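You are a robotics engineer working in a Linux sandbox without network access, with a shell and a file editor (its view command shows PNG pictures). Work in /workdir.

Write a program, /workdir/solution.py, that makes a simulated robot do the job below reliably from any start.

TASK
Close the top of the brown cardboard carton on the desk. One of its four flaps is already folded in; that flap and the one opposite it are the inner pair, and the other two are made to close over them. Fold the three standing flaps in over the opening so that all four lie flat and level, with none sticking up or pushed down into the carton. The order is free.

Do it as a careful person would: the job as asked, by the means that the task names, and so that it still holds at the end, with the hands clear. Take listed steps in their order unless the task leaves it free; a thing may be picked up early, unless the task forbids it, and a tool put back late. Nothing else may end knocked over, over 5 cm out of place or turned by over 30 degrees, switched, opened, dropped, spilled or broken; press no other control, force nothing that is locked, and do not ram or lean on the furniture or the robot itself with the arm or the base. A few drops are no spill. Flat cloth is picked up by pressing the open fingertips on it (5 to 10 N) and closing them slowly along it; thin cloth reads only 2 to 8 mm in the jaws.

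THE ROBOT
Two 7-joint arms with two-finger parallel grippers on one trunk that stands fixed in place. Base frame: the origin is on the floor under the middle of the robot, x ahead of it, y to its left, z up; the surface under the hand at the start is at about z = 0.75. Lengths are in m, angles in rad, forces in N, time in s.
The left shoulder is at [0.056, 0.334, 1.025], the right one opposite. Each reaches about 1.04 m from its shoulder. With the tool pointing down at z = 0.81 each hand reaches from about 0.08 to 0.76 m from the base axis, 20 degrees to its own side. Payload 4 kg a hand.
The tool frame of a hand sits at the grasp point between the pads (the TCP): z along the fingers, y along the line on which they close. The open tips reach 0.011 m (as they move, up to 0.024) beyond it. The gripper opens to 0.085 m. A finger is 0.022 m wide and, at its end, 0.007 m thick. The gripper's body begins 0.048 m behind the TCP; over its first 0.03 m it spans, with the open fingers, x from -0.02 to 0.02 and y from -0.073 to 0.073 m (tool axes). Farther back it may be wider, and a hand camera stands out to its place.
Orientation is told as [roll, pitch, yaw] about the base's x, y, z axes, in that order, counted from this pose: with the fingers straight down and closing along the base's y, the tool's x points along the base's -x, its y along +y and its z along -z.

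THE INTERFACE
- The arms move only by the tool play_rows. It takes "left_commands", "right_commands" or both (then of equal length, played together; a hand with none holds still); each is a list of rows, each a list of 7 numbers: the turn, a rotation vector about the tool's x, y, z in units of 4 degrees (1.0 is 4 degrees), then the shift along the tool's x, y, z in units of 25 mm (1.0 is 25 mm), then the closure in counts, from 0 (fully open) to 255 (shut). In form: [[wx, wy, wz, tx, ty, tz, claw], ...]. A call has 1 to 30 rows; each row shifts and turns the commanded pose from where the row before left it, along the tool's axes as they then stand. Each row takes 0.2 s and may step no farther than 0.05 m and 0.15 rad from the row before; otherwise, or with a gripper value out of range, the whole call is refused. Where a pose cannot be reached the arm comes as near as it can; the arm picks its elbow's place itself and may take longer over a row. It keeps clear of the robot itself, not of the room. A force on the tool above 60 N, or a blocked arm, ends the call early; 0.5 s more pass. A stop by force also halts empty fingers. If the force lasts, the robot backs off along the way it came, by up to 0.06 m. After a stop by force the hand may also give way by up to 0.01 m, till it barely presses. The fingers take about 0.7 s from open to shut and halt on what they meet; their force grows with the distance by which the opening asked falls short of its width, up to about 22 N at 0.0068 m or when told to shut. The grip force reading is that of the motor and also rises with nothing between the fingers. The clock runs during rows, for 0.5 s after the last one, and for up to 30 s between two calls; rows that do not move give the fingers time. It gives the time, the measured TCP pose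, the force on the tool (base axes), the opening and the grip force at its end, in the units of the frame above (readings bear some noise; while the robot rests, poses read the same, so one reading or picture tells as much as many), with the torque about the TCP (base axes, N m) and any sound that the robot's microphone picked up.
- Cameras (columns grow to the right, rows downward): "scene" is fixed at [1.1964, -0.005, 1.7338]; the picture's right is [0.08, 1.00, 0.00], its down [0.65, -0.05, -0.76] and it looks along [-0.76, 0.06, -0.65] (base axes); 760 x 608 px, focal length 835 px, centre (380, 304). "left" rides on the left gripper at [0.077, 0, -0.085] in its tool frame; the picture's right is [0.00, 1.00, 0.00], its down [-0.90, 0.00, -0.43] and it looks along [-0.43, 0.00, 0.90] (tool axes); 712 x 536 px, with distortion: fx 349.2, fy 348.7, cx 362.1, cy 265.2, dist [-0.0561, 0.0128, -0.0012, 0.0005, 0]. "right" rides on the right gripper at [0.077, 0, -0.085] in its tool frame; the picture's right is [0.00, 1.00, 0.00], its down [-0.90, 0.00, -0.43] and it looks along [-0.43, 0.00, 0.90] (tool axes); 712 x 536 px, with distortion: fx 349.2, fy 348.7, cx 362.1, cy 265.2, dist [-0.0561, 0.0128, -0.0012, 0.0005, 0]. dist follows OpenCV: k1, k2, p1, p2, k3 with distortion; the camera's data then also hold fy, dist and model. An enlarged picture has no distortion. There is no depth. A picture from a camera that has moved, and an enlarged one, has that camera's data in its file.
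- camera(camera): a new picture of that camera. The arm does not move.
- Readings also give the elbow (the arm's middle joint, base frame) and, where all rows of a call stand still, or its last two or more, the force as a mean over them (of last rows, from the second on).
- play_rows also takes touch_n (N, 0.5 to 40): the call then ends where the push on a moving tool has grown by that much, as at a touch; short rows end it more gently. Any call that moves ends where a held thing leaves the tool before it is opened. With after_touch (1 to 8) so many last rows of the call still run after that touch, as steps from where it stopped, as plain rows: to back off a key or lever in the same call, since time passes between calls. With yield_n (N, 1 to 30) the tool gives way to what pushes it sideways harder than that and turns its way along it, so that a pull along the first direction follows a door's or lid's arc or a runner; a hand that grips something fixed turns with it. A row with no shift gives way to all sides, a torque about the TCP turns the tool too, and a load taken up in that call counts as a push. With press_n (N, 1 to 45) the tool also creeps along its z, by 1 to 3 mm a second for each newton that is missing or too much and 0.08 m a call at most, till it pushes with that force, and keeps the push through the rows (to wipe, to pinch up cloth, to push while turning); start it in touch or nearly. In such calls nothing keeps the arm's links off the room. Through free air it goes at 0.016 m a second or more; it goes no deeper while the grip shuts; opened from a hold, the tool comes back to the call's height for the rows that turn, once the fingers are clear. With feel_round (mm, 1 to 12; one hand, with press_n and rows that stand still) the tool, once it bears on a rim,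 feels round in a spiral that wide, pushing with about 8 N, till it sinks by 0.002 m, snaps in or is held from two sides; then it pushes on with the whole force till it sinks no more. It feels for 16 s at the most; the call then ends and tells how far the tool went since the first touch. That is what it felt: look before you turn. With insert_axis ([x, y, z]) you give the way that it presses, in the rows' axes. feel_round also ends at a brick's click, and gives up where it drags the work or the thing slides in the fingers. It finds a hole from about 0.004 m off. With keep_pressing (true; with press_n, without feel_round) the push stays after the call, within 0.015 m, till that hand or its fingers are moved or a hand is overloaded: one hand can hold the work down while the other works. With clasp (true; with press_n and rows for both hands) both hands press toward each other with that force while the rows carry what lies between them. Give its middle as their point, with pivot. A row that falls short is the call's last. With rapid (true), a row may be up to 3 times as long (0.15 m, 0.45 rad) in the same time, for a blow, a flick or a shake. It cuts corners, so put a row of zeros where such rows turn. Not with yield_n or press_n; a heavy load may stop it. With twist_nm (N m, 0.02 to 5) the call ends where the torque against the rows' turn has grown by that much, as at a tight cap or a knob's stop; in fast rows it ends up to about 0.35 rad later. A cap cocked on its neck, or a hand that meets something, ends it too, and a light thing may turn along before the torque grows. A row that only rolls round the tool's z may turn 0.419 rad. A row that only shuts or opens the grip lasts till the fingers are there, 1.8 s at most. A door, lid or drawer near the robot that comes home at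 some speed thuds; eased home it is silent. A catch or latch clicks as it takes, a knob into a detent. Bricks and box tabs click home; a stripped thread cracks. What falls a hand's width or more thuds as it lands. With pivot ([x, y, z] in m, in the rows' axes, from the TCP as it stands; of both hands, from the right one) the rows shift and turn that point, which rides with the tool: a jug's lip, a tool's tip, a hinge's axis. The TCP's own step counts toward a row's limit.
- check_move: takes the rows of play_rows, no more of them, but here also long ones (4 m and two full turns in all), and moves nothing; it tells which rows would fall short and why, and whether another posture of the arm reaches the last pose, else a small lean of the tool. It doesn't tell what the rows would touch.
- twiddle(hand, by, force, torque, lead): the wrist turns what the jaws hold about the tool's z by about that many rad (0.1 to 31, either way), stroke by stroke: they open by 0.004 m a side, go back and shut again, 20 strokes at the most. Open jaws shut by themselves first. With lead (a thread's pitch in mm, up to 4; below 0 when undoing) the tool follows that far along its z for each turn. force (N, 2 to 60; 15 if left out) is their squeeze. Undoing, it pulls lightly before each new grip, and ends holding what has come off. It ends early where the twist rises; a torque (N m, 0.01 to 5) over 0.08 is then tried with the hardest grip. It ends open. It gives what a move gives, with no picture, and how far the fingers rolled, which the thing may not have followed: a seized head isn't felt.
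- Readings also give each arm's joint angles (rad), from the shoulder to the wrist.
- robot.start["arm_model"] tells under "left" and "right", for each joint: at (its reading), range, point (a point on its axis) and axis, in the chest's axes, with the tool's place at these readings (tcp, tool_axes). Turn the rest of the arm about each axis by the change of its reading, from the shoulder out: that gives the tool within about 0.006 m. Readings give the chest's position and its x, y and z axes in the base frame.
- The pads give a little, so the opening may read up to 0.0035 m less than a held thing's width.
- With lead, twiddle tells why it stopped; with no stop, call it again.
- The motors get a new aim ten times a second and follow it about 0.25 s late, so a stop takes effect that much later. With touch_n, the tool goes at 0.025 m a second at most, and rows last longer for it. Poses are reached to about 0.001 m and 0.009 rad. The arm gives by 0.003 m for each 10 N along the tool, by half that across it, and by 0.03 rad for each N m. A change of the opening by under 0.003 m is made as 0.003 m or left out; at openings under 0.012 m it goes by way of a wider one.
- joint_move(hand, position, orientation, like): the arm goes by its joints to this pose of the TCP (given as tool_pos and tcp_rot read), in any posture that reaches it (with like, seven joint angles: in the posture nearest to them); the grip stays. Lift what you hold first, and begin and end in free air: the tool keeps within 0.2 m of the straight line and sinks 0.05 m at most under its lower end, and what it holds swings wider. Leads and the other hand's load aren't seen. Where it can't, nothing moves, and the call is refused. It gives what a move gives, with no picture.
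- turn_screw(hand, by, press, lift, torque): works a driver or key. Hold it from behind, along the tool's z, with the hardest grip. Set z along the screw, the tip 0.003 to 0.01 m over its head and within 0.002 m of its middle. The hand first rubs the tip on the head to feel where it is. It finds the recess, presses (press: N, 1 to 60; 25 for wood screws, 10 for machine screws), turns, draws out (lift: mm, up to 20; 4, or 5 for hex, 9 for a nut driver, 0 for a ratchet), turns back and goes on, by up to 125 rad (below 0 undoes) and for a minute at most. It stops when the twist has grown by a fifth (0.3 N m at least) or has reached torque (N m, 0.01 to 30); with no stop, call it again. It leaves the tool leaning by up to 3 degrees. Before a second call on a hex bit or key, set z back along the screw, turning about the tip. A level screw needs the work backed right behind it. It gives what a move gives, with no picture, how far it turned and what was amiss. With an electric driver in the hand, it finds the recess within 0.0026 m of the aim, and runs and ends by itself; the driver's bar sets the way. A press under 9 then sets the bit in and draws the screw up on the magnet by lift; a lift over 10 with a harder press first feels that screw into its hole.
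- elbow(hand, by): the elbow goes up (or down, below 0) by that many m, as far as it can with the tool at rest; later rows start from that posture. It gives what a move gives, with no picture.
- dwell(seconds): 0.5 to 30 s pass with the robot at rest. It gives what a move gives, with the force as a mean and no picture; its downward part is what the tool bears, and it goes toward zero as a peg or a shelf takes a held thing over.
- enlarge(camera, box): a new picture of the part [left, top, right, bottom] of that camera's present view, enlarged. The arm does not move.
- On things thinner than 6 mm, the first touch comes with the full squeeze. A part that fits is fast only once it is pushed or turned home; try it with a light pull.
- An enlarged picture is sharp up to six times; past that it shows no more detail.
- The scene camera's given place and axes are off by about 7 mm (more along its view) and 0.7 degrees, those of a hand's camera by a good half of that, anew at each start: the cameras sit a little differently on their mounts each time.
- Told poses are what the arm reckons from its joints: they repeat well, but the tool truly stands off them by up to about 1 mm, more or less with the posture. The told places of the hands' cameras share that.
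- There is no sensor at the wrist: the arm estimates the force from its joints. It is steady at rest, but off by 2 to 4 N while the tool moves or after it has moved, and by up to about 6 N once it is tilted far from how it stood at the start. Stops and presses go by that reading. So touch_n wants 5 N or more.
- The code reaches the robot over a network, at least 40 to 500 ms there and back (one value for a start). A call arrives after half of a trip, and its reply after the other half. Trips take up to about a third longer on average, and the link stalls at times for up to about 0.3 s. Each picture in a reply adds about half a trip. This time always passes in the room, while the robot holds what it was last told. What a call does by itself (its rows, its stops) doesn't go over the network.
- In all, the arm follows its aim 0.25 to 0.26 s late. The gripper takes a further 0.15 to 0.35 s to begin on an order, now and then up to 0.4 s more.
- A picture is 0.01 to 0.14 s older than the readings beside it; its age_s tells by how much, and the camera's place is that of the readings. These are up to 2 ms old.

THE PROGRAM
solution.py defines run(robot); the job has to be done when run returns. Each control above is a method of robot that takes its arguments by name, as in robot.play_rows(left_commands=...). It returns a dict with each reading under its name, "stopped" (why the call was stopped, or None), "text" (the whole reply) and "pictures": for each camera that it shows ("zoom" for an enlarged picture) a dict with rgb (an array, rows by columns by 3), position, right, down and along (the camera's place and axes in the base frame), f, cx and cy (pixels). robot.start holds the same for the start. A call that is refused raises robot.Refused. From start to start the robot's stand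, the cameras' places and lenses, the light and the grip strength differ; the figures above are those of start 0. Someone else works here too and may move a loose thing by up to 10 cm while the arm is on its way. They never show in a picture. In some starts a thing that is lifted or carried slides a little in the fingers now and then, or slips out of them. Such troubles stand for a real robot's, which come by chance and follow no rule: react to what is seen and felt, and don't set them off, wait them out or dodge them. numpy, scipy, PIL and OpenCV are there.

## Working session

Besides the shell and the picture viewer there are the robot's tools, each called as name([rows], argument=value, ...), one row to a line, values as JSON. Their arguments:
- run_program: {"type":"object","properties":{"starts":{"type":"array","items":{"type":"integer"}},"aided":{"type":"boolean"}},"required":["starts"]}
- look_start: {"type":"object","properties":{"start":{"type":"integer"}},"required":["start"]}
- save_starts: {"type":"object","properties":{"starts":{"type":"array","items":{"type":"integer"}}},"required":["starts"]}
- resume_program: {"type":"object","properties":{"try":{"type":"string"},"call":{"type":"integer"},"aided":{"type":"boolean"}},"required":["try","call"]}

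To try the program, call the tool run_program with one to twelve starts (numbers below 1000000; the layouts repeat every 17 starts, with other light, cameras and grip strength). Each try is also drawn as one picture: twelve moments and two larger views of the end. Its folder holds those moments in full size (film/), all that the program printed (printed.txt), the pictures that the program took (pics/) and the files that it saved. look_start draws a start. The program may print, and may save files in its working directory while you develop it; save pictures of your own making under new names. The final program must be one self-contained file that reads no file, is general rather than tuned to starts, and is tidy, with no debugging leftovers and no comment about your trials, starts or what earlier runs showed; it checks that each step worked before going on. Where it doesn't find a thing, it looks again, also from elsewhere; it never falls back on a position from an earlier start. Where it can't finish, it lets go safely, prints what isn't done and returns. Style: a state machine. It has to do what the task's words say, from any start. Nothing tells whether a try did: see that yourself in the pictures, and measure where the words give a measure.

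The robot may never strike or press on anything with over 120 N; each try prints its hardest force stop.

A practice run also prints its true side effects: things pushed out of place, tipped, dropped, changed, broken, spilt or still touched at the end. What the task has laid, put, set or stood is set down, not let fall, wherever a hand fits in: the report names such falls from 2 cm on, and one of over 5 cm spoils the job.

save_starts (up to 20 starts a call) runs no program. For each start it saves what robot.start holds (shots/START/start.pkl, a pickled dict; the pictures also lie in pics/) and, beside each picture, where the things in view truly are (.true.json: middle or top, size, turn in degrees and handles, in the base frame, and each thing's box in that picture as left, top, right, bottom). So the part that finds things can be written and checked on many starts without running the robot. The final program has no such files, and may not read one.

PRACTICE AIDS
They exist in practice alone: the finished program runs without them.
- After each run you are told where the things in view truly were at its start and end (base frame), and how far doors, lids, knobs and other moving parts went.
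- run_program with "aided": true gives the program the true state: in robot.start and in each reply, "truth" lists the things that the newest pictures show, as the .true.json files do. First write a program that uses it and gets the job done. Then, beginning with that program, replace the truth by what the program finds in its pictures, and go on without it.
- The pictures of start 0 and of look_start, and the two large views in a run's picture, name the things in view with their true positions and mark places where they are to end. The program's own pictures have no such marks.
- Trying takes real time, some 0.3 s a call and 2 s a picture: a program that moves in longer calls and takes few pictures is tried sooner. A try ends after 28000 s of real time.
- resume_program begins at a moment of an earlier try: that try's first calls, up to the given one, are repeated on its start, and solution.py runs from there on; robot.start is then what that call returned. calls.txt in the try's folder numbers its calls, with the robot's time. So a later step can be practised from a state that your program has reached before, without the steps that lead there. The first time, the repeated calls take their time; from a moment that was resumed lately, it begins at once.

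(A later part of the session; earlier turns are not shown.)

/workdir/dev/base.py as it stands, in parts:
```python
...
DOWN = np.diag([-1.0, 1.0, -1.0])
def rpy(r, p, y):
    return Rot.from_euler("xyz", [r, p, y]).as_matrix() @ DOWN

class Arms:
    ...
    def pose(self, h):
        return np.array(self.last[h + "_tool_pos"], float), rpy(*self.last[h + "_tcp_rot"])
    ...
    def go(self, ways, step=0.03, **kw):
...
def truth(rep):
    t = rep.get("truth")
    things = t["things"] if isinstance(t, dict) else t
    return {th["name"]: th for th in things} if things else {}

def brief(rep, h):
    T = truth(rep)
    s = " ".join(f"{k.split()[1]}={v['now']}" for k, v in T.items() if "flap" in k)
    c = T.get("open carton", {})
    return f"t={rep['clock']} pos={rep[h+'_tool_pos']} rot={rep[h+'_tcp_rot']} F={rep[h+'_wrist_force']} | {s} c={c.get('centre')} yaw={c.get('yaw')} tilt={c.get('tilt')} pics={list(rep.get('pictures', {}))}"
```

run_program(starts=[0], aided=true)

```text
start 0: the program ran to its end; ended at 50 s after 15 calls; force stops 0; side effects: none; picture: runs/002_start0/film.png
truly, at the start (base frame, m): carton far flap middle [0.395, 0.05, 0.952], turned to 10.0 degrees (shut -90.0, open 72.0); carton wall flap middle [0.55, 0.196, 0.966], turned to 3.0 degrees (shut -90.0, open 3.0); carton room flap middle [0.55, -0.103, 0.953], turned to 10.0 degrees (shut -90.0, open 128.0); carton near flap middle [0.625, 0.05, 0.885], turned to -90.0 degrees (shut -90.0, open 104.0); open carton middle [0.55, 0.05, 0.82], turned 90.0 degrees
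truly, at the end (base frame, m): carton far flap middle [0.475, 0.05, 0.885], turned to -90.0 degrees (shut -90.0, open 72.0); carton wall flap middle [0.55, 0.196, 0.966], turned to 3.0 degrees (shut -90.0, open 3.0); carton room flap middle [0.55, -0.102, 0.953], turned to 10.0 degrees (shut -90.0, open 128.0); carton near flap middle [0.625, 0.05, 0.885], turned to -90.0 degrees (shut -90.0, open 104.0); open carton middle [0.55, 0.05, 0.82], turned 90.0 degrees
truly, parts that move: carton far flap turns from -90 (shut) to 72 (open) degrees: 10 at the start, -90 to 10 on the way, -90 at the end; carton wall flap turns from -90 (shut) to 3 (open) degrees: 3 at the start, 3 to 3 on the way, 3 at the end; carton room flap turns from -90 (shut) to 128 (open) degrees: 10 at the start, 10 to 10 on the way, 10 at the end; carton near flap turns from -90 (shut) to 104 (open) degrees: -90 at the start, -90 to -90 on the way, -90 at the end
r=-90.0 c=[0.55, 0.05, 0.82] yaw=90.0 tilt=0 pics=[]
push -50 t=11.2 pos=[0.4744, 0.0501, 0.9739] rot=[0.004, 0.005, 0.005] F=[-0.7, 1.7, 1.7] | far=-51.6 wall=3.0 room=10.0 near=-90.0 c=[0.55, 0.05, 0.82] yaw=90.0 tilt=0 pics=[]
back -15 t=12.9 pos=[0.4207, 0.0503, 1.0083] rot=[-0.005, -0.005, -0.003] F=[0.6, 0.9, 0.6] | far=-51.6 wall=3.0 room=10.0 near=-90.0 c=[0.55, 0.05, 0.82] yaw=90.0 tilt=0 pics=[]
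push -80 t=15.8 pos=[0.4975, 0.0502, 0.9244] rot=[0.004, 0.005, 0.006] F=[-0.7, -0.2, 2.3] | far=-82.1 wall=3.0 room=10.0 near=-90.0 c=[0.55, 0.05, 0.82] yaw=90.0 tilt=0 pics=[]
back -45 t=17.4 pos=[0.4676, 0.0501, 0.9814] rot=[0.002, -0.005, -0.003] F=[0.3, 1.2, -0.5] | far=-82.1 wall=3.0 room=10.0 near=-90.0 c=[0.55, 0.05, 0.82] yaw=90.0 tilt=0 pics=[]
push -90 t=20.4 pos=[0.5001, 0.0496, 0.9101] rot=[-0.003, 0.004, -0.004] F=[-1.0, 1.2, 7.6] | far=-90.0 wall=3.0 room=10.0 near=-90.0 c=[0.55, 0.05, 0.82] yaw=90.0 tilt=0 pics=[]
back -55 t=22.1 pos=[0.4793, 0.05, 0.9645] rot=[-0.002, -0.002, 0.003] F=[-1.0, 0.0, -0.3] | far=-90.0 wall=3.0 room=10.0 near=-90.0 c=[0.55, 0.05, 0.82] yaw=90.0 tilt=0 pics=[]
push -100 t=25.0 pos=[0.498, 0.0497, 0.9099] rot=[0.002, -0.007, 0.004] F=[-8.8, -7.9, 32.8] | far=-90.0 wall=3.0 room=10.0 near=-90.0 c=[0.55, 0.05, 0.82] yaw=90.0 tilt=0 pics=[]
back -65 t=26.6 pos=[0.4883, 0.0502, 0.9292] rot=[0.002, 0.01, -0.002] F=[0.7, 0.6, 0.6] | far=-90.0 wall=3.0 room=10.0 near=-90.0 c=[0.55, 0.05, 0.82] yaw=90.0 tilt=0 pics=[]
t=28.8 pos=[0.4267, 0.052, 1.1209] rot=[-0.003, 0.0, -0.003] F=[-0.6, 0.7, 0.1] | far=-90.0 wall=3.0 room=10.0 near=-90.0 c=[0.55, 0.05, 0.82] yaw=90.0 tilt=0 pics=[]
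taken
[{'name': 'carton far flap', 'centre': [0.475, 0.05, 0.885], 'moves': 'turns', 'axis': [0.0, -1.0, 0.0], 'pivot': [0.407, 0.05, 0.885], 'now': -90.0, 'shut_open': [-90.0, 72.0]}, {'name': 'carton wall flap', 'centre': [0.55, 0.196, 0.966], 'moves': 'turns', 'axis': [-1.0, 0.0, 0.0], 'pivot': [0.55, 0.192, 0.89], 'now': 3.0, 'shut_open': [-90.0, 3.0]}, {'name': 'carton room flap', 'centre': [0.55, -0.102, 0.953], 'moves': 'turns', 'axis': [1.0, 0.0, 0.0], 'pivot': [0.55, -0.091, 0.89], 'now': 10.0, 'shut_open': [-90.0, 128.0]}, {'name': 'carton near flap', 'centre': [0.625, 0.05, 0.885], 'moves': 'turns', 'axis': [0.0, 1.0, 0.0], 'pivot': [0.693, 0.05, 0.885], 'now': -90.0, 'shut_open': [-90.0, 104.0]}, {'name': 'open carton', 'centre': [0.55, 0.05, 0.82], 'size': [0.287, 0.29, 0.14], 'yaw': 90.0, 'tilt': 0, 'foot_top_z': [0.75, 0.89]}]
```

```bash
cd /workdir; ls runs/002_start0 runs/002_start0/*/; head -c 4000 runs/002_start0/printed.txt; cat runs/002_start0/calls.txt | cut -c1-200
```

```text
runs/002_start0:
calls.txt
film
film.png
pics
printed.txt
solution.py

runs/002_start0/film/:
00_0s.png
01_7s.png
02_7s.png
03_13s.png
04_20s.png
05_20s.png
06_27s.png
07_27s.png
08_50s.png
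09_50s.png
10_50s.png
11_50s.png

runs/002_start0/pics/:
000_left.json
000_left.png
000_right.json
000_right.png
000_scene.json
000_scene.png
020_scene.json
020_scene.png
[{'name': 'carton far flap', 'centre': [0.395, 0.05, 0.952], 'moves': 'turns', 'axis': [0.0, -1.0, 0.0], 'pivot': [0.407, 0.05, 0.885], 'now': 10.0, 'shut_open': [-90.0, 72.0]}, {'name': 'carton wall flap', 'centre': [0.55, 0.196, 0.966], 'moves': 'turns', 'axis': [-1.0, 0.0, 0.0], 'pivot': [0.55, 0.191, 0.89], 'now': 3.0, 'shut_open': [-90.0, 3.0]}, {'name': 'carton room flap', 'centre': [0.55, -0.103, 0.953], 'moves': 'turns', 'axis': [1.0, 0.0, 0.0], 'pivot': [0.55, -0.092, 0.89], 'now': 10.0, 'shut_open': [-90.0, 128.0]}, {'name': 'carton near flap', 'centre': [0.625, 0.05, 0.885], 'moves'
clock: 1.9
left_tool_pos: [0.3496, 0.3601, 1.2002]
left_tcp_rot: [-0.005, -0.005, 0.003]
left_wrist_force: [-1.3, 0.0, 0.5]
left_moment: [0.0, -0.27, -0.16]
left_gripper_width: 0.0
left_grasp_force: 17.2
left_joint angles: [-1.368, 0.414, -1.906, 1.382, 0.407, 1.869, 2.704]
left_elbow: [0.0791, 0.493, 1.4119]
right_tool_pos: [0.3469, 0.0505, 1.1196]
right_tcp_rot: [-0.003, 0.003, -0.002]
right_wrist_force: [0.8, 0.5, 0.6]
right_moment: [0.04, 0.04, -0.03]
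right_gripper_width: 0.0
right_grasp_force: 17.3
right_joint angles: [0.864, 0.405, -0.098, 1.114, 0.038, 1.63, 2.187]
right_elbow: [0.1709, -0.2081, 1.412]
left joints allow a turn about the tool's z of: [0.698, -6.283]
right joints allow a turn about the tool's z of: [5.934, -0.873]
chest position: [0.0001, 0.0001, 1.0247]
chest axes: [[1.0, 0.0, 0.0], [0.0, 1.0, 0.0], [0.0, 0.0, 1.0]]
dict_keys(['stopped', 'text', 'clock', 'left_tool_pos', 'left_tcp_rot', 'left_wrist_force', 'left_moment', 'left_gripper_width', 'left_grasp_force', 'left_joint angles', 'left_elbow', 'right_tool_pos', 'right_tcp_rot', 'right_wrist_force', 'right_moment', 'right_gripper_width', 'right_grasp_force', 'right_joint angles', 'right_elbow', "left joints allow a turn about the tool's z of", "right joints allow a turn about the tool's z of", 'chest position', 'chest axes', 'truth', 'pictures'])
t=1.9 pos=[0.3469, 0.0505, 1.1196] rot=[-0.003, 0.003, -0.002] F=[0.8, 0.5, 0.6] | far=10.0 wall=3.0 room=10.0 near=-90.0 c=[0.55, 0.05, 0.82] yaw=90.0 tilt=0 pics=[]
t=3.6 pos=[0.3496, 0.0497, 1.0019] rot=[0.004, 0.004, 0.005] F=[0.4, 0.3, 2.0] | far=10.0 wall=3.0 room=10.0 near=-90.0 c=[0.55, 0.05, 0.82] yaw=90.0 tilt=0 pics=[]
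push -20 t=6.6 pos=[0.4302, 0.0499, 1.0063] rot=[0.003, -0.003, -0.004] F=[-2.0, 1.6, 2.2] | far=-20.3 wall=3.0 room=10.0 near=-90.0 c=[0.55, 0.05, 0.82] yaw=90.0 tilt=0 pics=[]
back 15 t=8.2 pos=[0.3666, 0.0504, 1.0091] rot=[-0.005, -0.007, -0.003] F=[-0.4, 0.4, -0.4] | far=-20.3 wall=3.0 room=10.0 near=-90.0 c=[0.55, 0.05, 0.82] yaw=90.0 tilt=0 pics=[]
push -50 t=11.2 pos=[0.4744, 0.0501, 0.9739] rot=[0.004, 0.005, 0.005] F=[-0.7, 1.7, 1.7] | far=-51.6 wall=3.0 room=10.0 near=-90.0 c=[0.55, 0.05, 0.82] yaw=90.0 tilt=0 pics=[]
back -15 t=12.9 pos=[0.4207, 0.0503, 1.0083] rot=[-0.005, -0.005, -0.003] F=[0.6, 0.9, 0.6] | far=-51.6 wall=3.0 room=10.0 near=-90.0 c=[0.55, 0.05, 0.82] yaw=90.0 tilt=0 pics=[]
push -80 t=15.8 pos=[0.4975, 0.0502, 0.9244] rot=[0.004, 0.005, 0.006] F=[-0.7, -0.2, 2.3] | far=-82.1 wall=3.0 room=10.0 near=-90.0 c=[0.55, 0.05, 0.82] yaw=90.0 tilt=0 pics=[]
back -45 t=17.4 pos=[0.4676, 0.0501, 0.9814] rot=[0.002, -0.005, -0.003] F=[0.3, 1.2, -0.5] | far=-82.1 wall=3.0 room=10.0 near=-90.0 c=[0.55, 0.05, 0.82] yaw=90.0 tilt=0 pics=[]
push -90 t=20.4 pos=[0.5001, 0.0496, 0.9101] rot=[-0.003, 0.004, -0.004] F=[-1.0, 1.2, 7.6] | far=-90.0 wall=3.0 room=10.0 near=-90.0 c=[0.55, 0.05, 0.82] yaw=90.0 tilt=0 pics=[]
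back -55 t=22.1 pos=[0.4793, 0.05, 0.9645] rot=[-0.002, -0.002, 0.003] F=[-1.0, 0.0, -0.3] | far=-90.0 wall=3.0 room=10.0 near=-90.0 c=[0.55, 0.05, 0.82] yaw=90.0 tilt=0 pics=[]
push -100 t=25.0 pos=[0.498, 0.0497, 0.9099] rot=[0.002, -0.007, 0.004] F=[-8.8, -7.9, 32.8] | far=-90.0 wall=3.0 room=10.0 near=-90.0 c=[0.55, 0.05, 0.82] yaw=90.0 tilt=0 pics=[]
back -65 t=26.6 pos=[0.4883, 0.0502, 0.9292] rot=[0.002, 0.01, -0.002] F=[0.7, 0.6, 0.6] | far=-90.0 wall=3.0 room=101 1.9 s play_rows
2 3.6 s play_rows
3 6.6 s play_rows
4 8.2 s play_rows
5 11.2 s play_rows
6 12.9 s play_rows
7 15.8 s play_rows
8 17.4 s play_rows
9 20.4 s play_rows
10 22.1 s play_rows
11 25.0 s play_rows
12 26.6 s play_rows
13 28.8 s play_rows
14 49.5 s dwell
15 49.9 s camera
```

View /workdir/runs/002_start0/film.png

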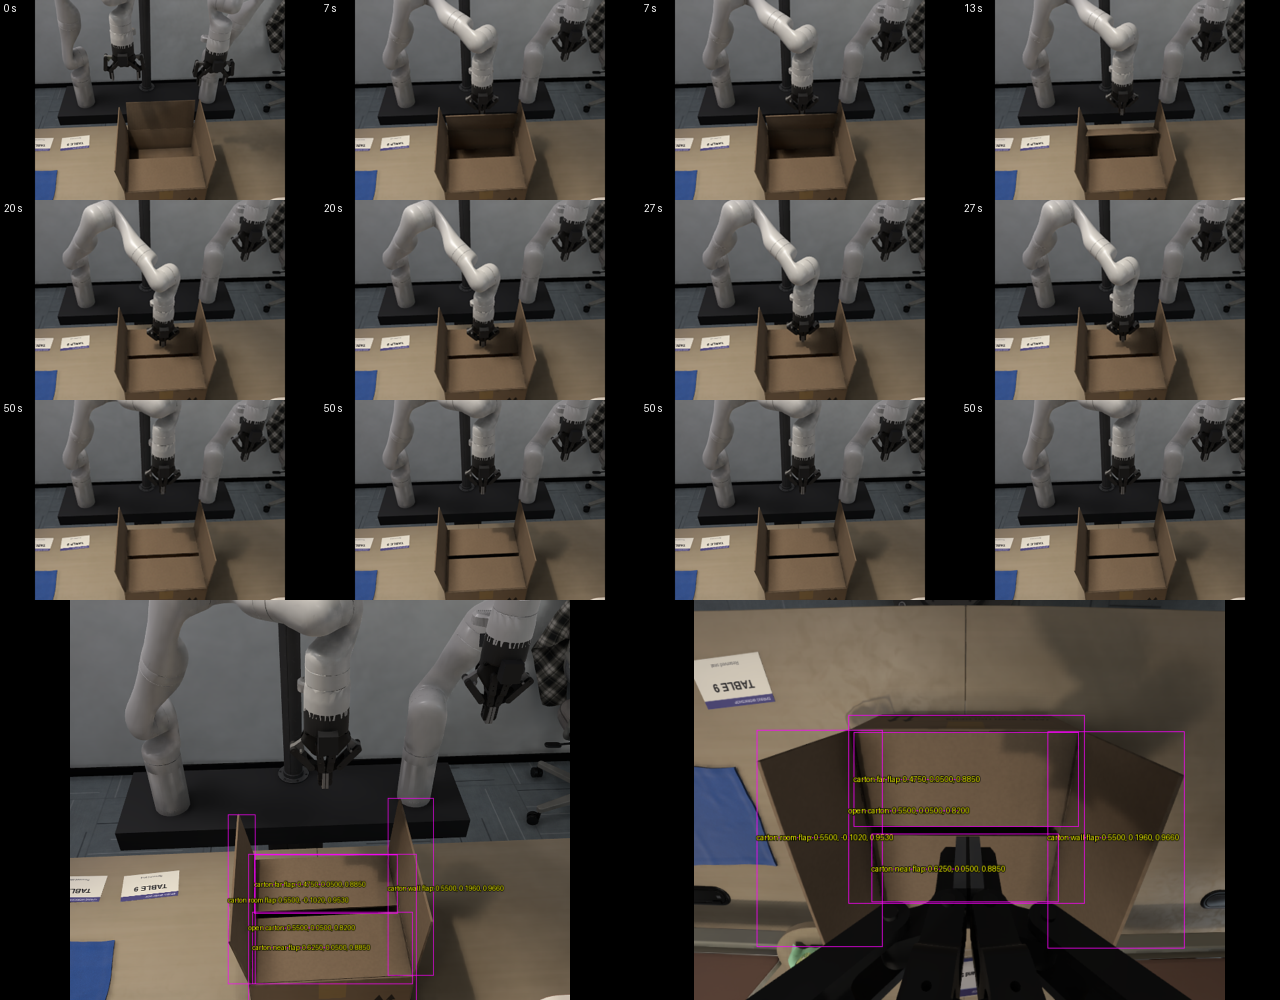

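```bash
cd /workdir; cat dev/base.py > solution.py; cat >> solution.py <<'EOF'
import pickle
TIP = 0.0235
def run(robot):
    A = Arms(robot)
    data = []
    def snap(tag, cams=("left", "right", "scene")):
        pics = {}
        for c in cams:
            r = robot.camera(camera=c)
            pics[c] = {k: v for k, v in r["pictures"][c].items()}
        data.append({"tag": tag, "pics": pics, "truth": r["truth"], "last": {k: v for k, v in A.last.items() if k not in ("pictures",)}})
        print("snap", tag, truth(r).get("open carton"), list(r.keys()))
        return truth(r)
    view = {"left": [0.42, 0.22, 1.27], "right": [0.42, -0.22, 1.27]}
    A.claw = {"left": 255, "right": 255}
    A.go({h: [(view[h], DOWN)] for h in view})
    T = snap("v0")
    for name, h, L in [("far", "right", 0.136), ("room", "right", 0.128), ("wall", "left", 0.152)]:
        def geom(T):
            f = T[f"carton {name} flap"]
            piv = np.array(f["pivot"]); out = np.cross(f["axis"], [0, 0, 1.0])
            def at(a, rad=L - 0.028, gap=0.0):
                a = np.radians(a)
                half = 0.011 if name == "far" else 0.007
                return (piv + out * (rad * np.sin(a) + half) + [0, 0, rad * np.cos(a) + TIP + 0.002 + gap], DOWN)
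            return f, at
        f, at = geom(T)
        a0 = f["now"] + 16
        p = at(a0)[0]
        r = A.go({h: [([p[0], p[1], 1.12], DOWN)]}); print("hover", brief(r, h))
        T = snap("hover_" + name, (h, "scene"))
        f, at = geom(T)
        p = at(a0)[0]
        r = A.go({h: [([p[0], p[1], 1.12], DOWN), at(a0)]}); print("down", brief(r, h))
        r = A.go({h: [at(a) for a in np.linspace(a0, -40, 10)[1:]]}); print("push", brief(r, h))
        r = A.go({h: [at(a) for a in np.linspace(-40, -83, 8)[1:]]}); print("push", brief(r, h))
        p = at(-90, gap=-0.008)[0]
        r = A.go({h: [(p, DOWN)]}, step=0.003, touch_n=7); print("touch", brief(r, h))
        r = A.go({h: [([p[0], p[1], 1.12], DOWN), (view[h], DOWN)]}); print("up", brief(r, h))
        T = snap("after_" + name)
    robot.dwell(seconds=10)
    pickle.dump(data, open("data.pkl", "wb"))
EOF
```

```text
(no output)
```

run_program(starts=[1], aided=true)

```text
start 1: the program ran to its end; ended at 67 s after 38 calls; force stops 0; side effects: none; picture: runs/003_start1/film.png
truly, at the start (base frame, m): carton far flap middle [0.395, 0.0, 0.952], turned to 10.0 degrees (shut -90.0, open 72.0); carton wall flap middle [0.55, 0.146, 0.966], turned to 3.0 degrees (shut -90.0, open 3.0); carton room flap middle [0.55, -0.153, 0.953], turned to 10.0 degrees (shut -90.0, open 128.0); carton near flap middle [0.625, 0.0, 0.885], turned to -90.0 degrees (shut -90.0, open 104.0); open carton middle [0.55, 0.0, 0.82], turned 90.0 degrees
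truly, at the end (base frame, m): carton far flap middle [0.475, 0.0, 0.885], turned to -90.0 degrees (shut -90.0, open 72.0); carton wall flap middle [0.55, 0.065, 0.89], turned to -90.0 degrees (shut -90.0, open 3.0); carton room flap middle [0.55, -0.077, 0.89], turned to -90.0 degrees (shut -90.0, open 128.0)
truly, parts that move: carton far flap turns from -90 (shut) to 72 (open) degrees: 10 at the start, -90 to 10 on the way, -90 at the end; carton wall flap turns from -90 (shut) to 3 (open) degrees: 3 at the start, -90 to 3 on the way, -90 at the end; carton room flap turns from -90 (shut) to 128 (open) degrees: 10 at the start, -90 to 10 on the way, -90 at the end; carton near flap turns from -90 (shut) to 104 (open) degrees: -90 at the start, -90 to -90 on the way, -90 at the end; back leaf of the table 9 card turns from 0 (shut) to 180 (open) degrees: -0 at the start, -0 to -0 on the way, -0 at the end
51] rot=[0.002, 0.0, 0.0] F=[2.4, -0.7, -2.4] | far=-90.0 wall=3.0 room=10.0 near=-90.0 c=[0.55, 0.0, 0.82] yaw=90.0 tilt=0 pics=[]
push t=29.5 pos=[0.5498, -0.0833, 0.9912] rot=[-0.008, 0.0, 0.0] F=[1.6, -0.4, -1.7] | far=-90.0 wall=3.0 room=-40.3 near=-90.0 c=[0.55, 0.0, 0.82] yaw=90.0 tilt=0 pics=[]
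push t=31.7 pos=[0.5499, -0.0485, 0.9281] rot=[0.0, 0.0, 0.0] F=[1.9, -0.8, 1.8] | far=-90.0 wall=3.0 room=-82.5 near=-90.0 c=[0.55, 0.0, 0.82] yaw=90.0 tilt=0 pics=[]
stopped stopped in row 7 (right hand): the force on the tool changed by as much as was asked; the commanded pose now lies on the row's line, as far along as the tool got
touch t=33.9 pos=[0.5497, -0.0486, 0.9155] rot=[0.0, 0.0, 0.0] F=[0.0, -0.1, 1.7] | far=-90.0 wall=3.0 room=-90.0 near=-90.0 c=[0.55, 0.0, 0.82] yaw=90.0 tilt=0 pics=[]
up t=37.9 pos=[0.421, -0.2204, 1.2691] rot=[0.003, -0.002, 0.0] F=[2.1, -0.6, -1.5] | far=-90.0 wall=3.0 room=-90.0 c=None yaw=None tilt=None pics=[]
snap after_room None ['stopped', 'text', 'taken', 'truth', 'pictures']
hover t=41.2 pos=[0.5493, 0.1891, 1.1198] rot=[0.002, 0.002, -0.002] F=[-0.6, 0.8, -0.2] | far=-90.0 wall=3.0 room=-90.0 near=-90.0 c=[0.55, 0.0, 0.82] yaw=90.0 tilt=0 pics=[]
snap hover_wall {'name': 'open carton', 'centre': [0.55, 0.0, 0.82], 'size': [0.287, 0.29, 0.14], 'yaw': 90.0, 'tilt': 0, 'foot_top_z': [0.75, 0.89]} ['stopped', 'text', 'taken', 'truth', 'pictures']
down t=43.5 pos=[0.5509, 0.1901, 1.0322] rot=[0.002, 0.0, -0.002] F=[0.9, 2.8, 0.2] | far=-90.0 wall=3.0 room=-90.0 near=-90.0 c=[0.55, 0.0, 0.82] yaw=90.0 tilt=0 pics=[]
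push t=46.1 pos=[0.5502, 0.0681, 1.0107] rot=[0.002, -0.002, 0.009] F=[0.7, 1.1, 0.2] | far=-90.0 wall=-40.1 room=-90.0 near=-90.0 c=[0.55, 0.0, 0.82] yaw=90.0 tilt=0 pics=[]
push t=48.2 pos=[0.5499, 0.0261, 0.9311] rot=[-0.007, 0.0, -0.002] F=[2.7, -1.3, 2.4] | far=-90.0 wall=-82.6 room=-90.0 near=-90.0 c=[0.55, 0.0, 0.82] yaw=90.0 tilt=0 pics=[]
stopped stopped in row 8 (left hand): the force on the tool changed by as much as was asked; the commanded pose now lies on the row's line, as far along as the tool got
touch t=50.6 pos=[0.5494, 0.0257, 0.9156] rot=[0.0, 0.0, -0.002] F=[-0.6, -0.2, 1.3] | far=-90.0 wall=-90.0 room=-90.0 near=-90.0 c=[0.55, 0.0, 0.82] yaw=90.0 tilt=0 pics=[]
up t=54.8 pos=[0.4209, 0.2202, 1.2706] rot=[-0.002, -0.002, -0.002] F=[-0.3, -1.1, -0.1] | far=-90.0 wall=-90.0 room=-90.0 c=None yaw=None tilt=None pics=[]
snap after_wall None ['stopped', 'text', 'taken', 'truth', 'pictures']
```

View /workdir/runs/003_start1/film.png

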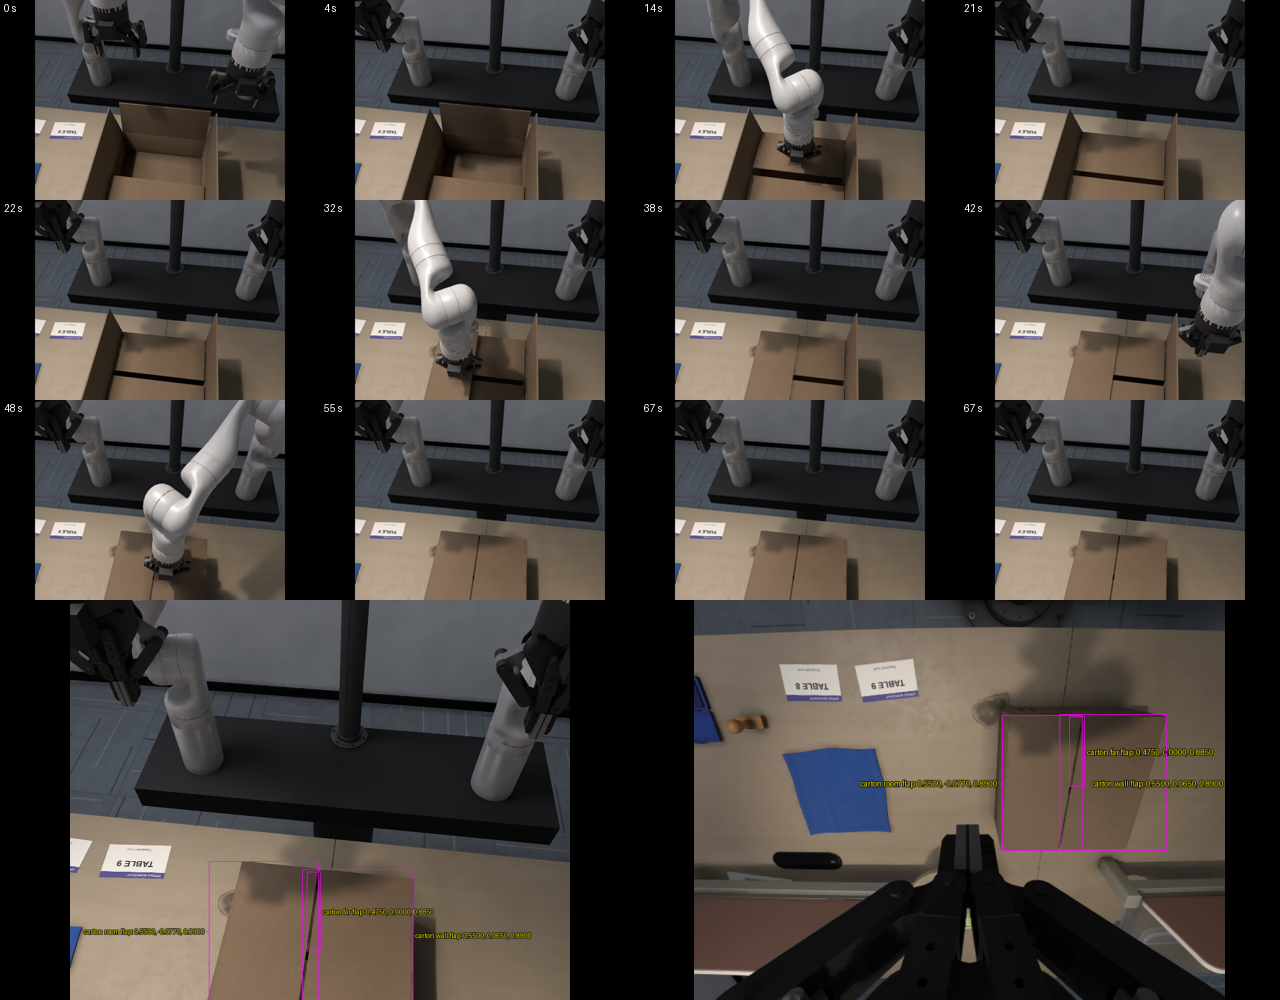

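```bash
cd /workdir; ls runs/003_start1; head -12 runs/003_start1/printed.txt | cut -c1-220; python3 -c "
import pickle,cv2,numpy as np
D=pickle.load(open('runs/003_start1/data.pkl','rb'))
ims=[]
for d in D:
    for c,p in d['pics'].items():
        im=cv2.resize(p['rgb'][:,:,::-1],(456,344),interpolation=cv2.INTER_AREA)
        cv2.putText(im,d['tag']+' '+c,(5,20),0,0.6,(0,255,255),1)
        if c!='scene': ims.append(im)
while len(ims)%4: ims.append(ims[0]*0)
cv2.imwrite('my/v.png',np.vstack([np.hstack(ims[r*4:r*4+4]) for r in range(len(ims)//4)]))
"
```

```text
calls.txt
data.pkl
film
film.png
pics
printed.txt
solution.py
snap v0 None ['stopped', 'text', 'taken', 'truth', 'pictures']
hover t=7.0 pos=[0.3489, -0.0006, 1.1193] rot=[-0.005, 0.0, -0.002] F=[-1.4, -1.0, 0.0] | far=10.0 wall=3.0 room=10.0 near=-90.0 c=[0.55, 0.0, 0.82] yaw=90.0 tilt=0 pics=[]
snap hover_far {'name': 'open carton', 'centre': [0.55, 0.0, 0.82], 'size': [0.287, 0.29, 0.14], 'yaw': 90.0, 'tilt': 0, 'foot_top_z': [0.75, 0.89]} ['stopped', 'text', 'taken', 'truth', 'pictures']
down t=9.7 pos=[0.3477, -0.0001, 1.0075] rot=[0.0, 0.005, 0.0] F=[1.2, -0.7, 1.2] | far=10.0 wall=3.0 room=10.0 near=-90.0 c=[0.55, 0.0, 0.82] yaw=90.0 tilt=0 pics=[]
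push t=12.2 pos=[0.4659, 0.0004, 0.9939] rot=[0.002, -0.002, 0.002] F=[-1.1, 0.8, 0.4] | far=-40.3 wall=3.0 room=10.0 near=-90.0 c=[0.55, 0.0, 0.82] yaw=90.0 tilt=0 pics=[]
push t=14.4 pos=[0.5028, -0.0001, 0.9236] rot=[0.0, 0.0, 0.0] F=[-0.4, -1.2, -0.2] | far=-82.9 wall=3.0 room=10.0 near=-90.0 c=[0.55, 0.0, 0.82] yaw=90.0 tilt=0 pics=[]
stopped stopped in row 8 (right hand): the force on the tool changed by as much as was asked; the commanded pose now lies on the row's line, as far along as the tool got
touch t=16.8 pos=[0.5032, 0.0001, 0.9105] rot=[0.0, 0.0, 0.0] F=[-0.5, -3.1, -0.1] | far=-90.0 wall=3.0 room=10.0 near=-90.0 c=[0.55, 0.0, 0.82] yaw=90.0 tilt=0 pics=[]
up t=21.0 pos=[0.4204, -0.2202, 1.2697] rot=[0.004, -0.002, 0.0] F=[1.3, -2.0, -2.3] | far=-90.0 wall=3.0 room=10.0 c=None yaw=None tilt=None pics=[]
snap after_far None ['stopped', 'text', 'taken', 'truth', 'pictures']
hover t=24.3 pos=[0.5499, -0.1921, 1.1195] rot=[0.0, 0.001, 0.0] F=[1.6, -1.1, -1.8] | far=-90.0 wall=3.0 room=10.0 near=-90.0 c=[0.55, 0.0, 0.82] yaw=90.0 tilt=0 pics=[]
snap hover_room {'name': 'open carton', 'centre': [0.55, 0.0, 0.82], 'size': [0.287, 0.29, 0.14], 'yaw': 90.0, 'tilt': 0, 'foot_top_z': [0.75, 0.89]} ['stopped', 'text', 'taken', 'truth', 'pictures']
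```

View /workdir/my/v.png

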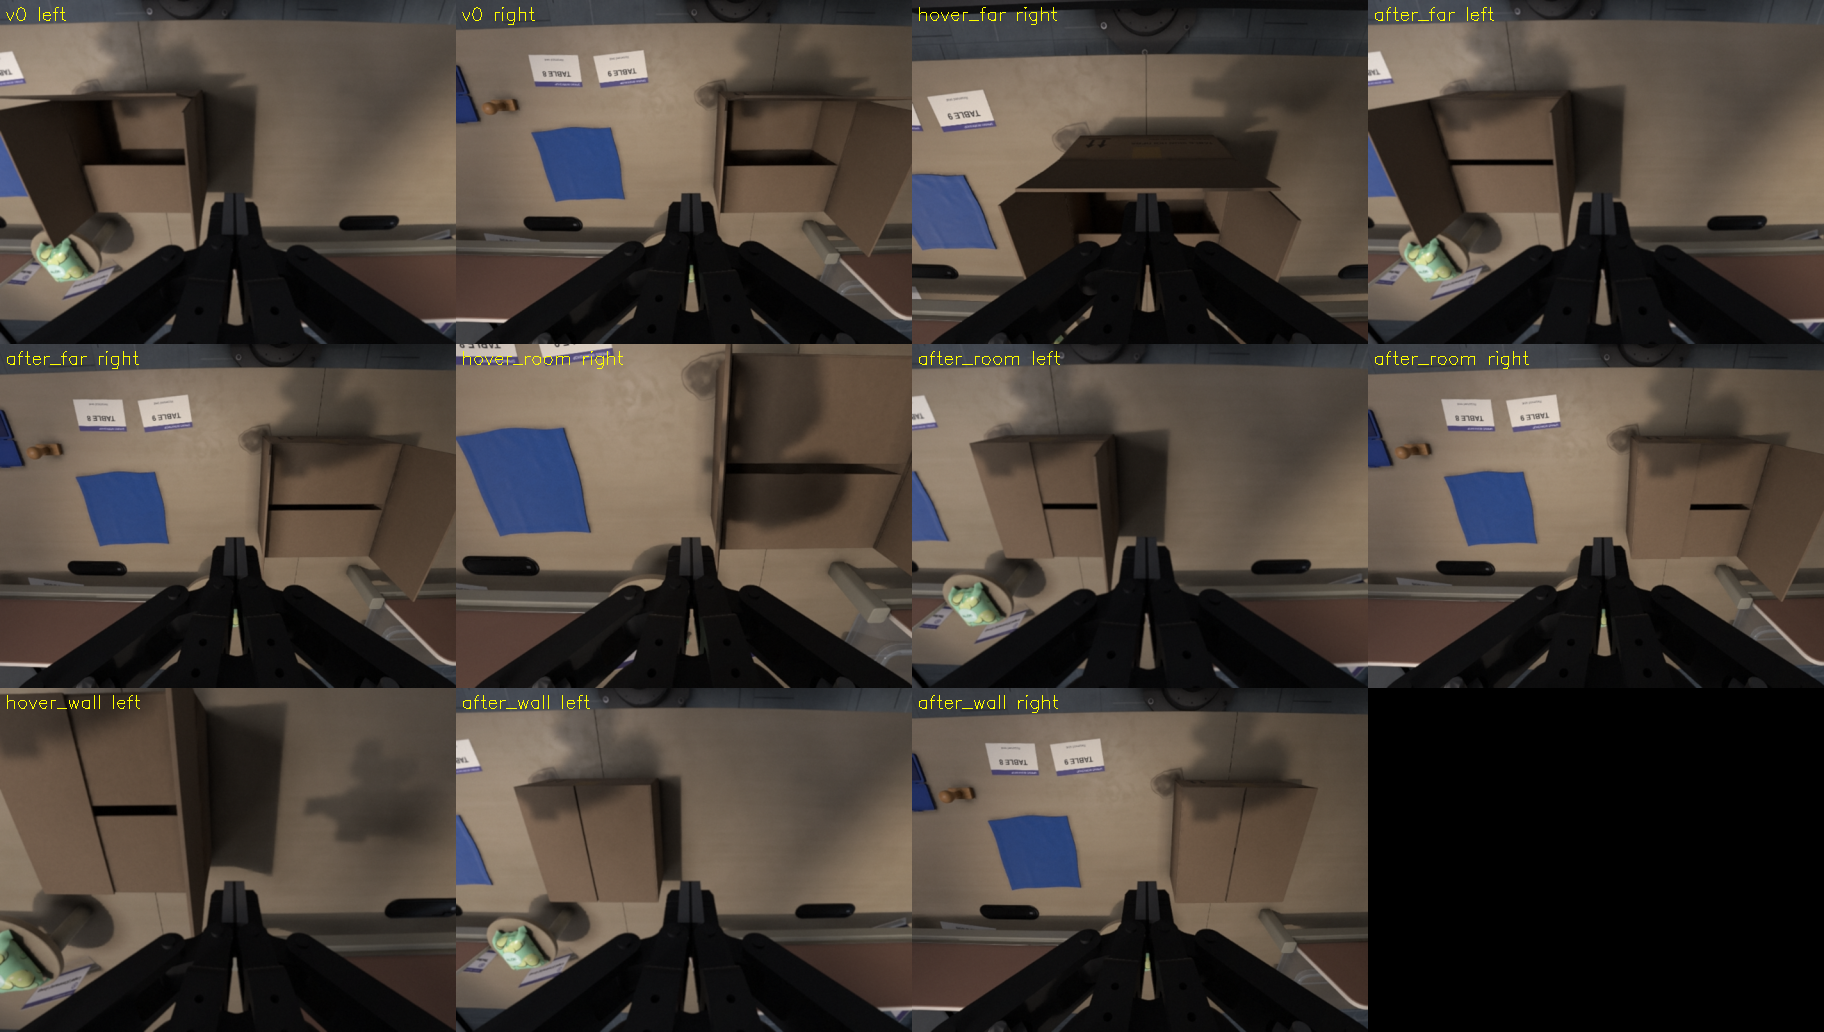

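```bash
cd /workdir; cat dev/base.py > solution.py; cat >> solution.py <<'EOF'
import pickle
TIP = 0.0235
def run(robot):
    A = Arms(robot)
    rng = np.random.default_rng(int(robot.start["left_tool_pos"][0] * 1e4))
    data = []
    known = dict(truth(robot.start))
    def snap(tag, cams=("left", "right", "scene")):
        pics = {}
        for c in cams:
            r = robot.camera(camera=c)
            pics[c] = {k: v for k, v in r["pictures"][c].items()}
            known.update(truth(r))
        data.append({"tag": tag, "pics": pics, "truth": dict(known), "last": {k: v for k, v in A.last.items() if k not in ("pictures",)}})
        f = known["carton wall flap"]
        print("snap", tag, f["pivot"], f["axis"], [known[f"carton {n} flap"]["now"] for n in ("far", "room", "wall", "near")])
        return known
    c = np.array(known["open carton"]["centre"])
    def view(h):
        s = 1 if h == "left" else -1
        return ([c[0] - 0.11, c[1] + s * 0.19, 1.29], rpy(-s * 0.15, -0.12, 0))
    A.claw = {"left": 255, "right": 255}
    A.go({h: [view(h)] for h in ("left", "right")})
    T = snap("v0")
    for name, h, L in [("far", "right", 0.136), ("room", "right", 0.128), ("wall", "left", 0.152)]:
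        def geom(T):
            f = T[f"carton {name} flap"]
            piv = np.array(f["pivot"]); out = np.cross(f["axis"], [0, 0, 1.0])
            def at(a, rad=L - 0.028, gap=0.0):
                a = np.radians(a)
                half = 0.011 if name == "far" else 0.007
                return (piv + out * (rad * np.sin(a) + half) + [0, 0, rad * np.cos(a) + TIP + 0.002 + gap], DOWN)
            return f, at
        for part in (rng.uniform(-86, -10), None):
            f, at = geom(T)
            a0 = f["now"] + 16
            p = at(a0)[0]
            r = A.go({h: [([p[0], p[1], 1.12], DOWN)]})
            if part is not None:
                T = snap("hover_" + name, (h, "scene"))
            f, at = geom(T)
            p = at(a0)[0]
            r = A.go({h: [([p[0], p[1], 1.12], DOWN), at(a0)]})
            r = A.go({h: [at(a) for a in np.linspace(a0, part or -83, 14)[1:]]})
            if part is None:
                p = at(-90, gap=-0.008)[0]
                r = A.go({h: [(p, DOWN)]}, step=0.003, touch_n=7); print("touch", brief(r, h))
            p = A.pose(h)[0]
            out = np.cross(f["axis"], [0, 0, 1.0])
            p = p + out * 0.012
            r = A.go({h: [(p + [0, 0, 0.01], DOWN), ([p[0], p[1], 1.12], DOWN), view(h)]})
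            T = snap(("after_" if part is None else "part_") + name)
    pickle.dump(data, open("data.pkl", "wb"))
EOF
```

```text
(no output)
```

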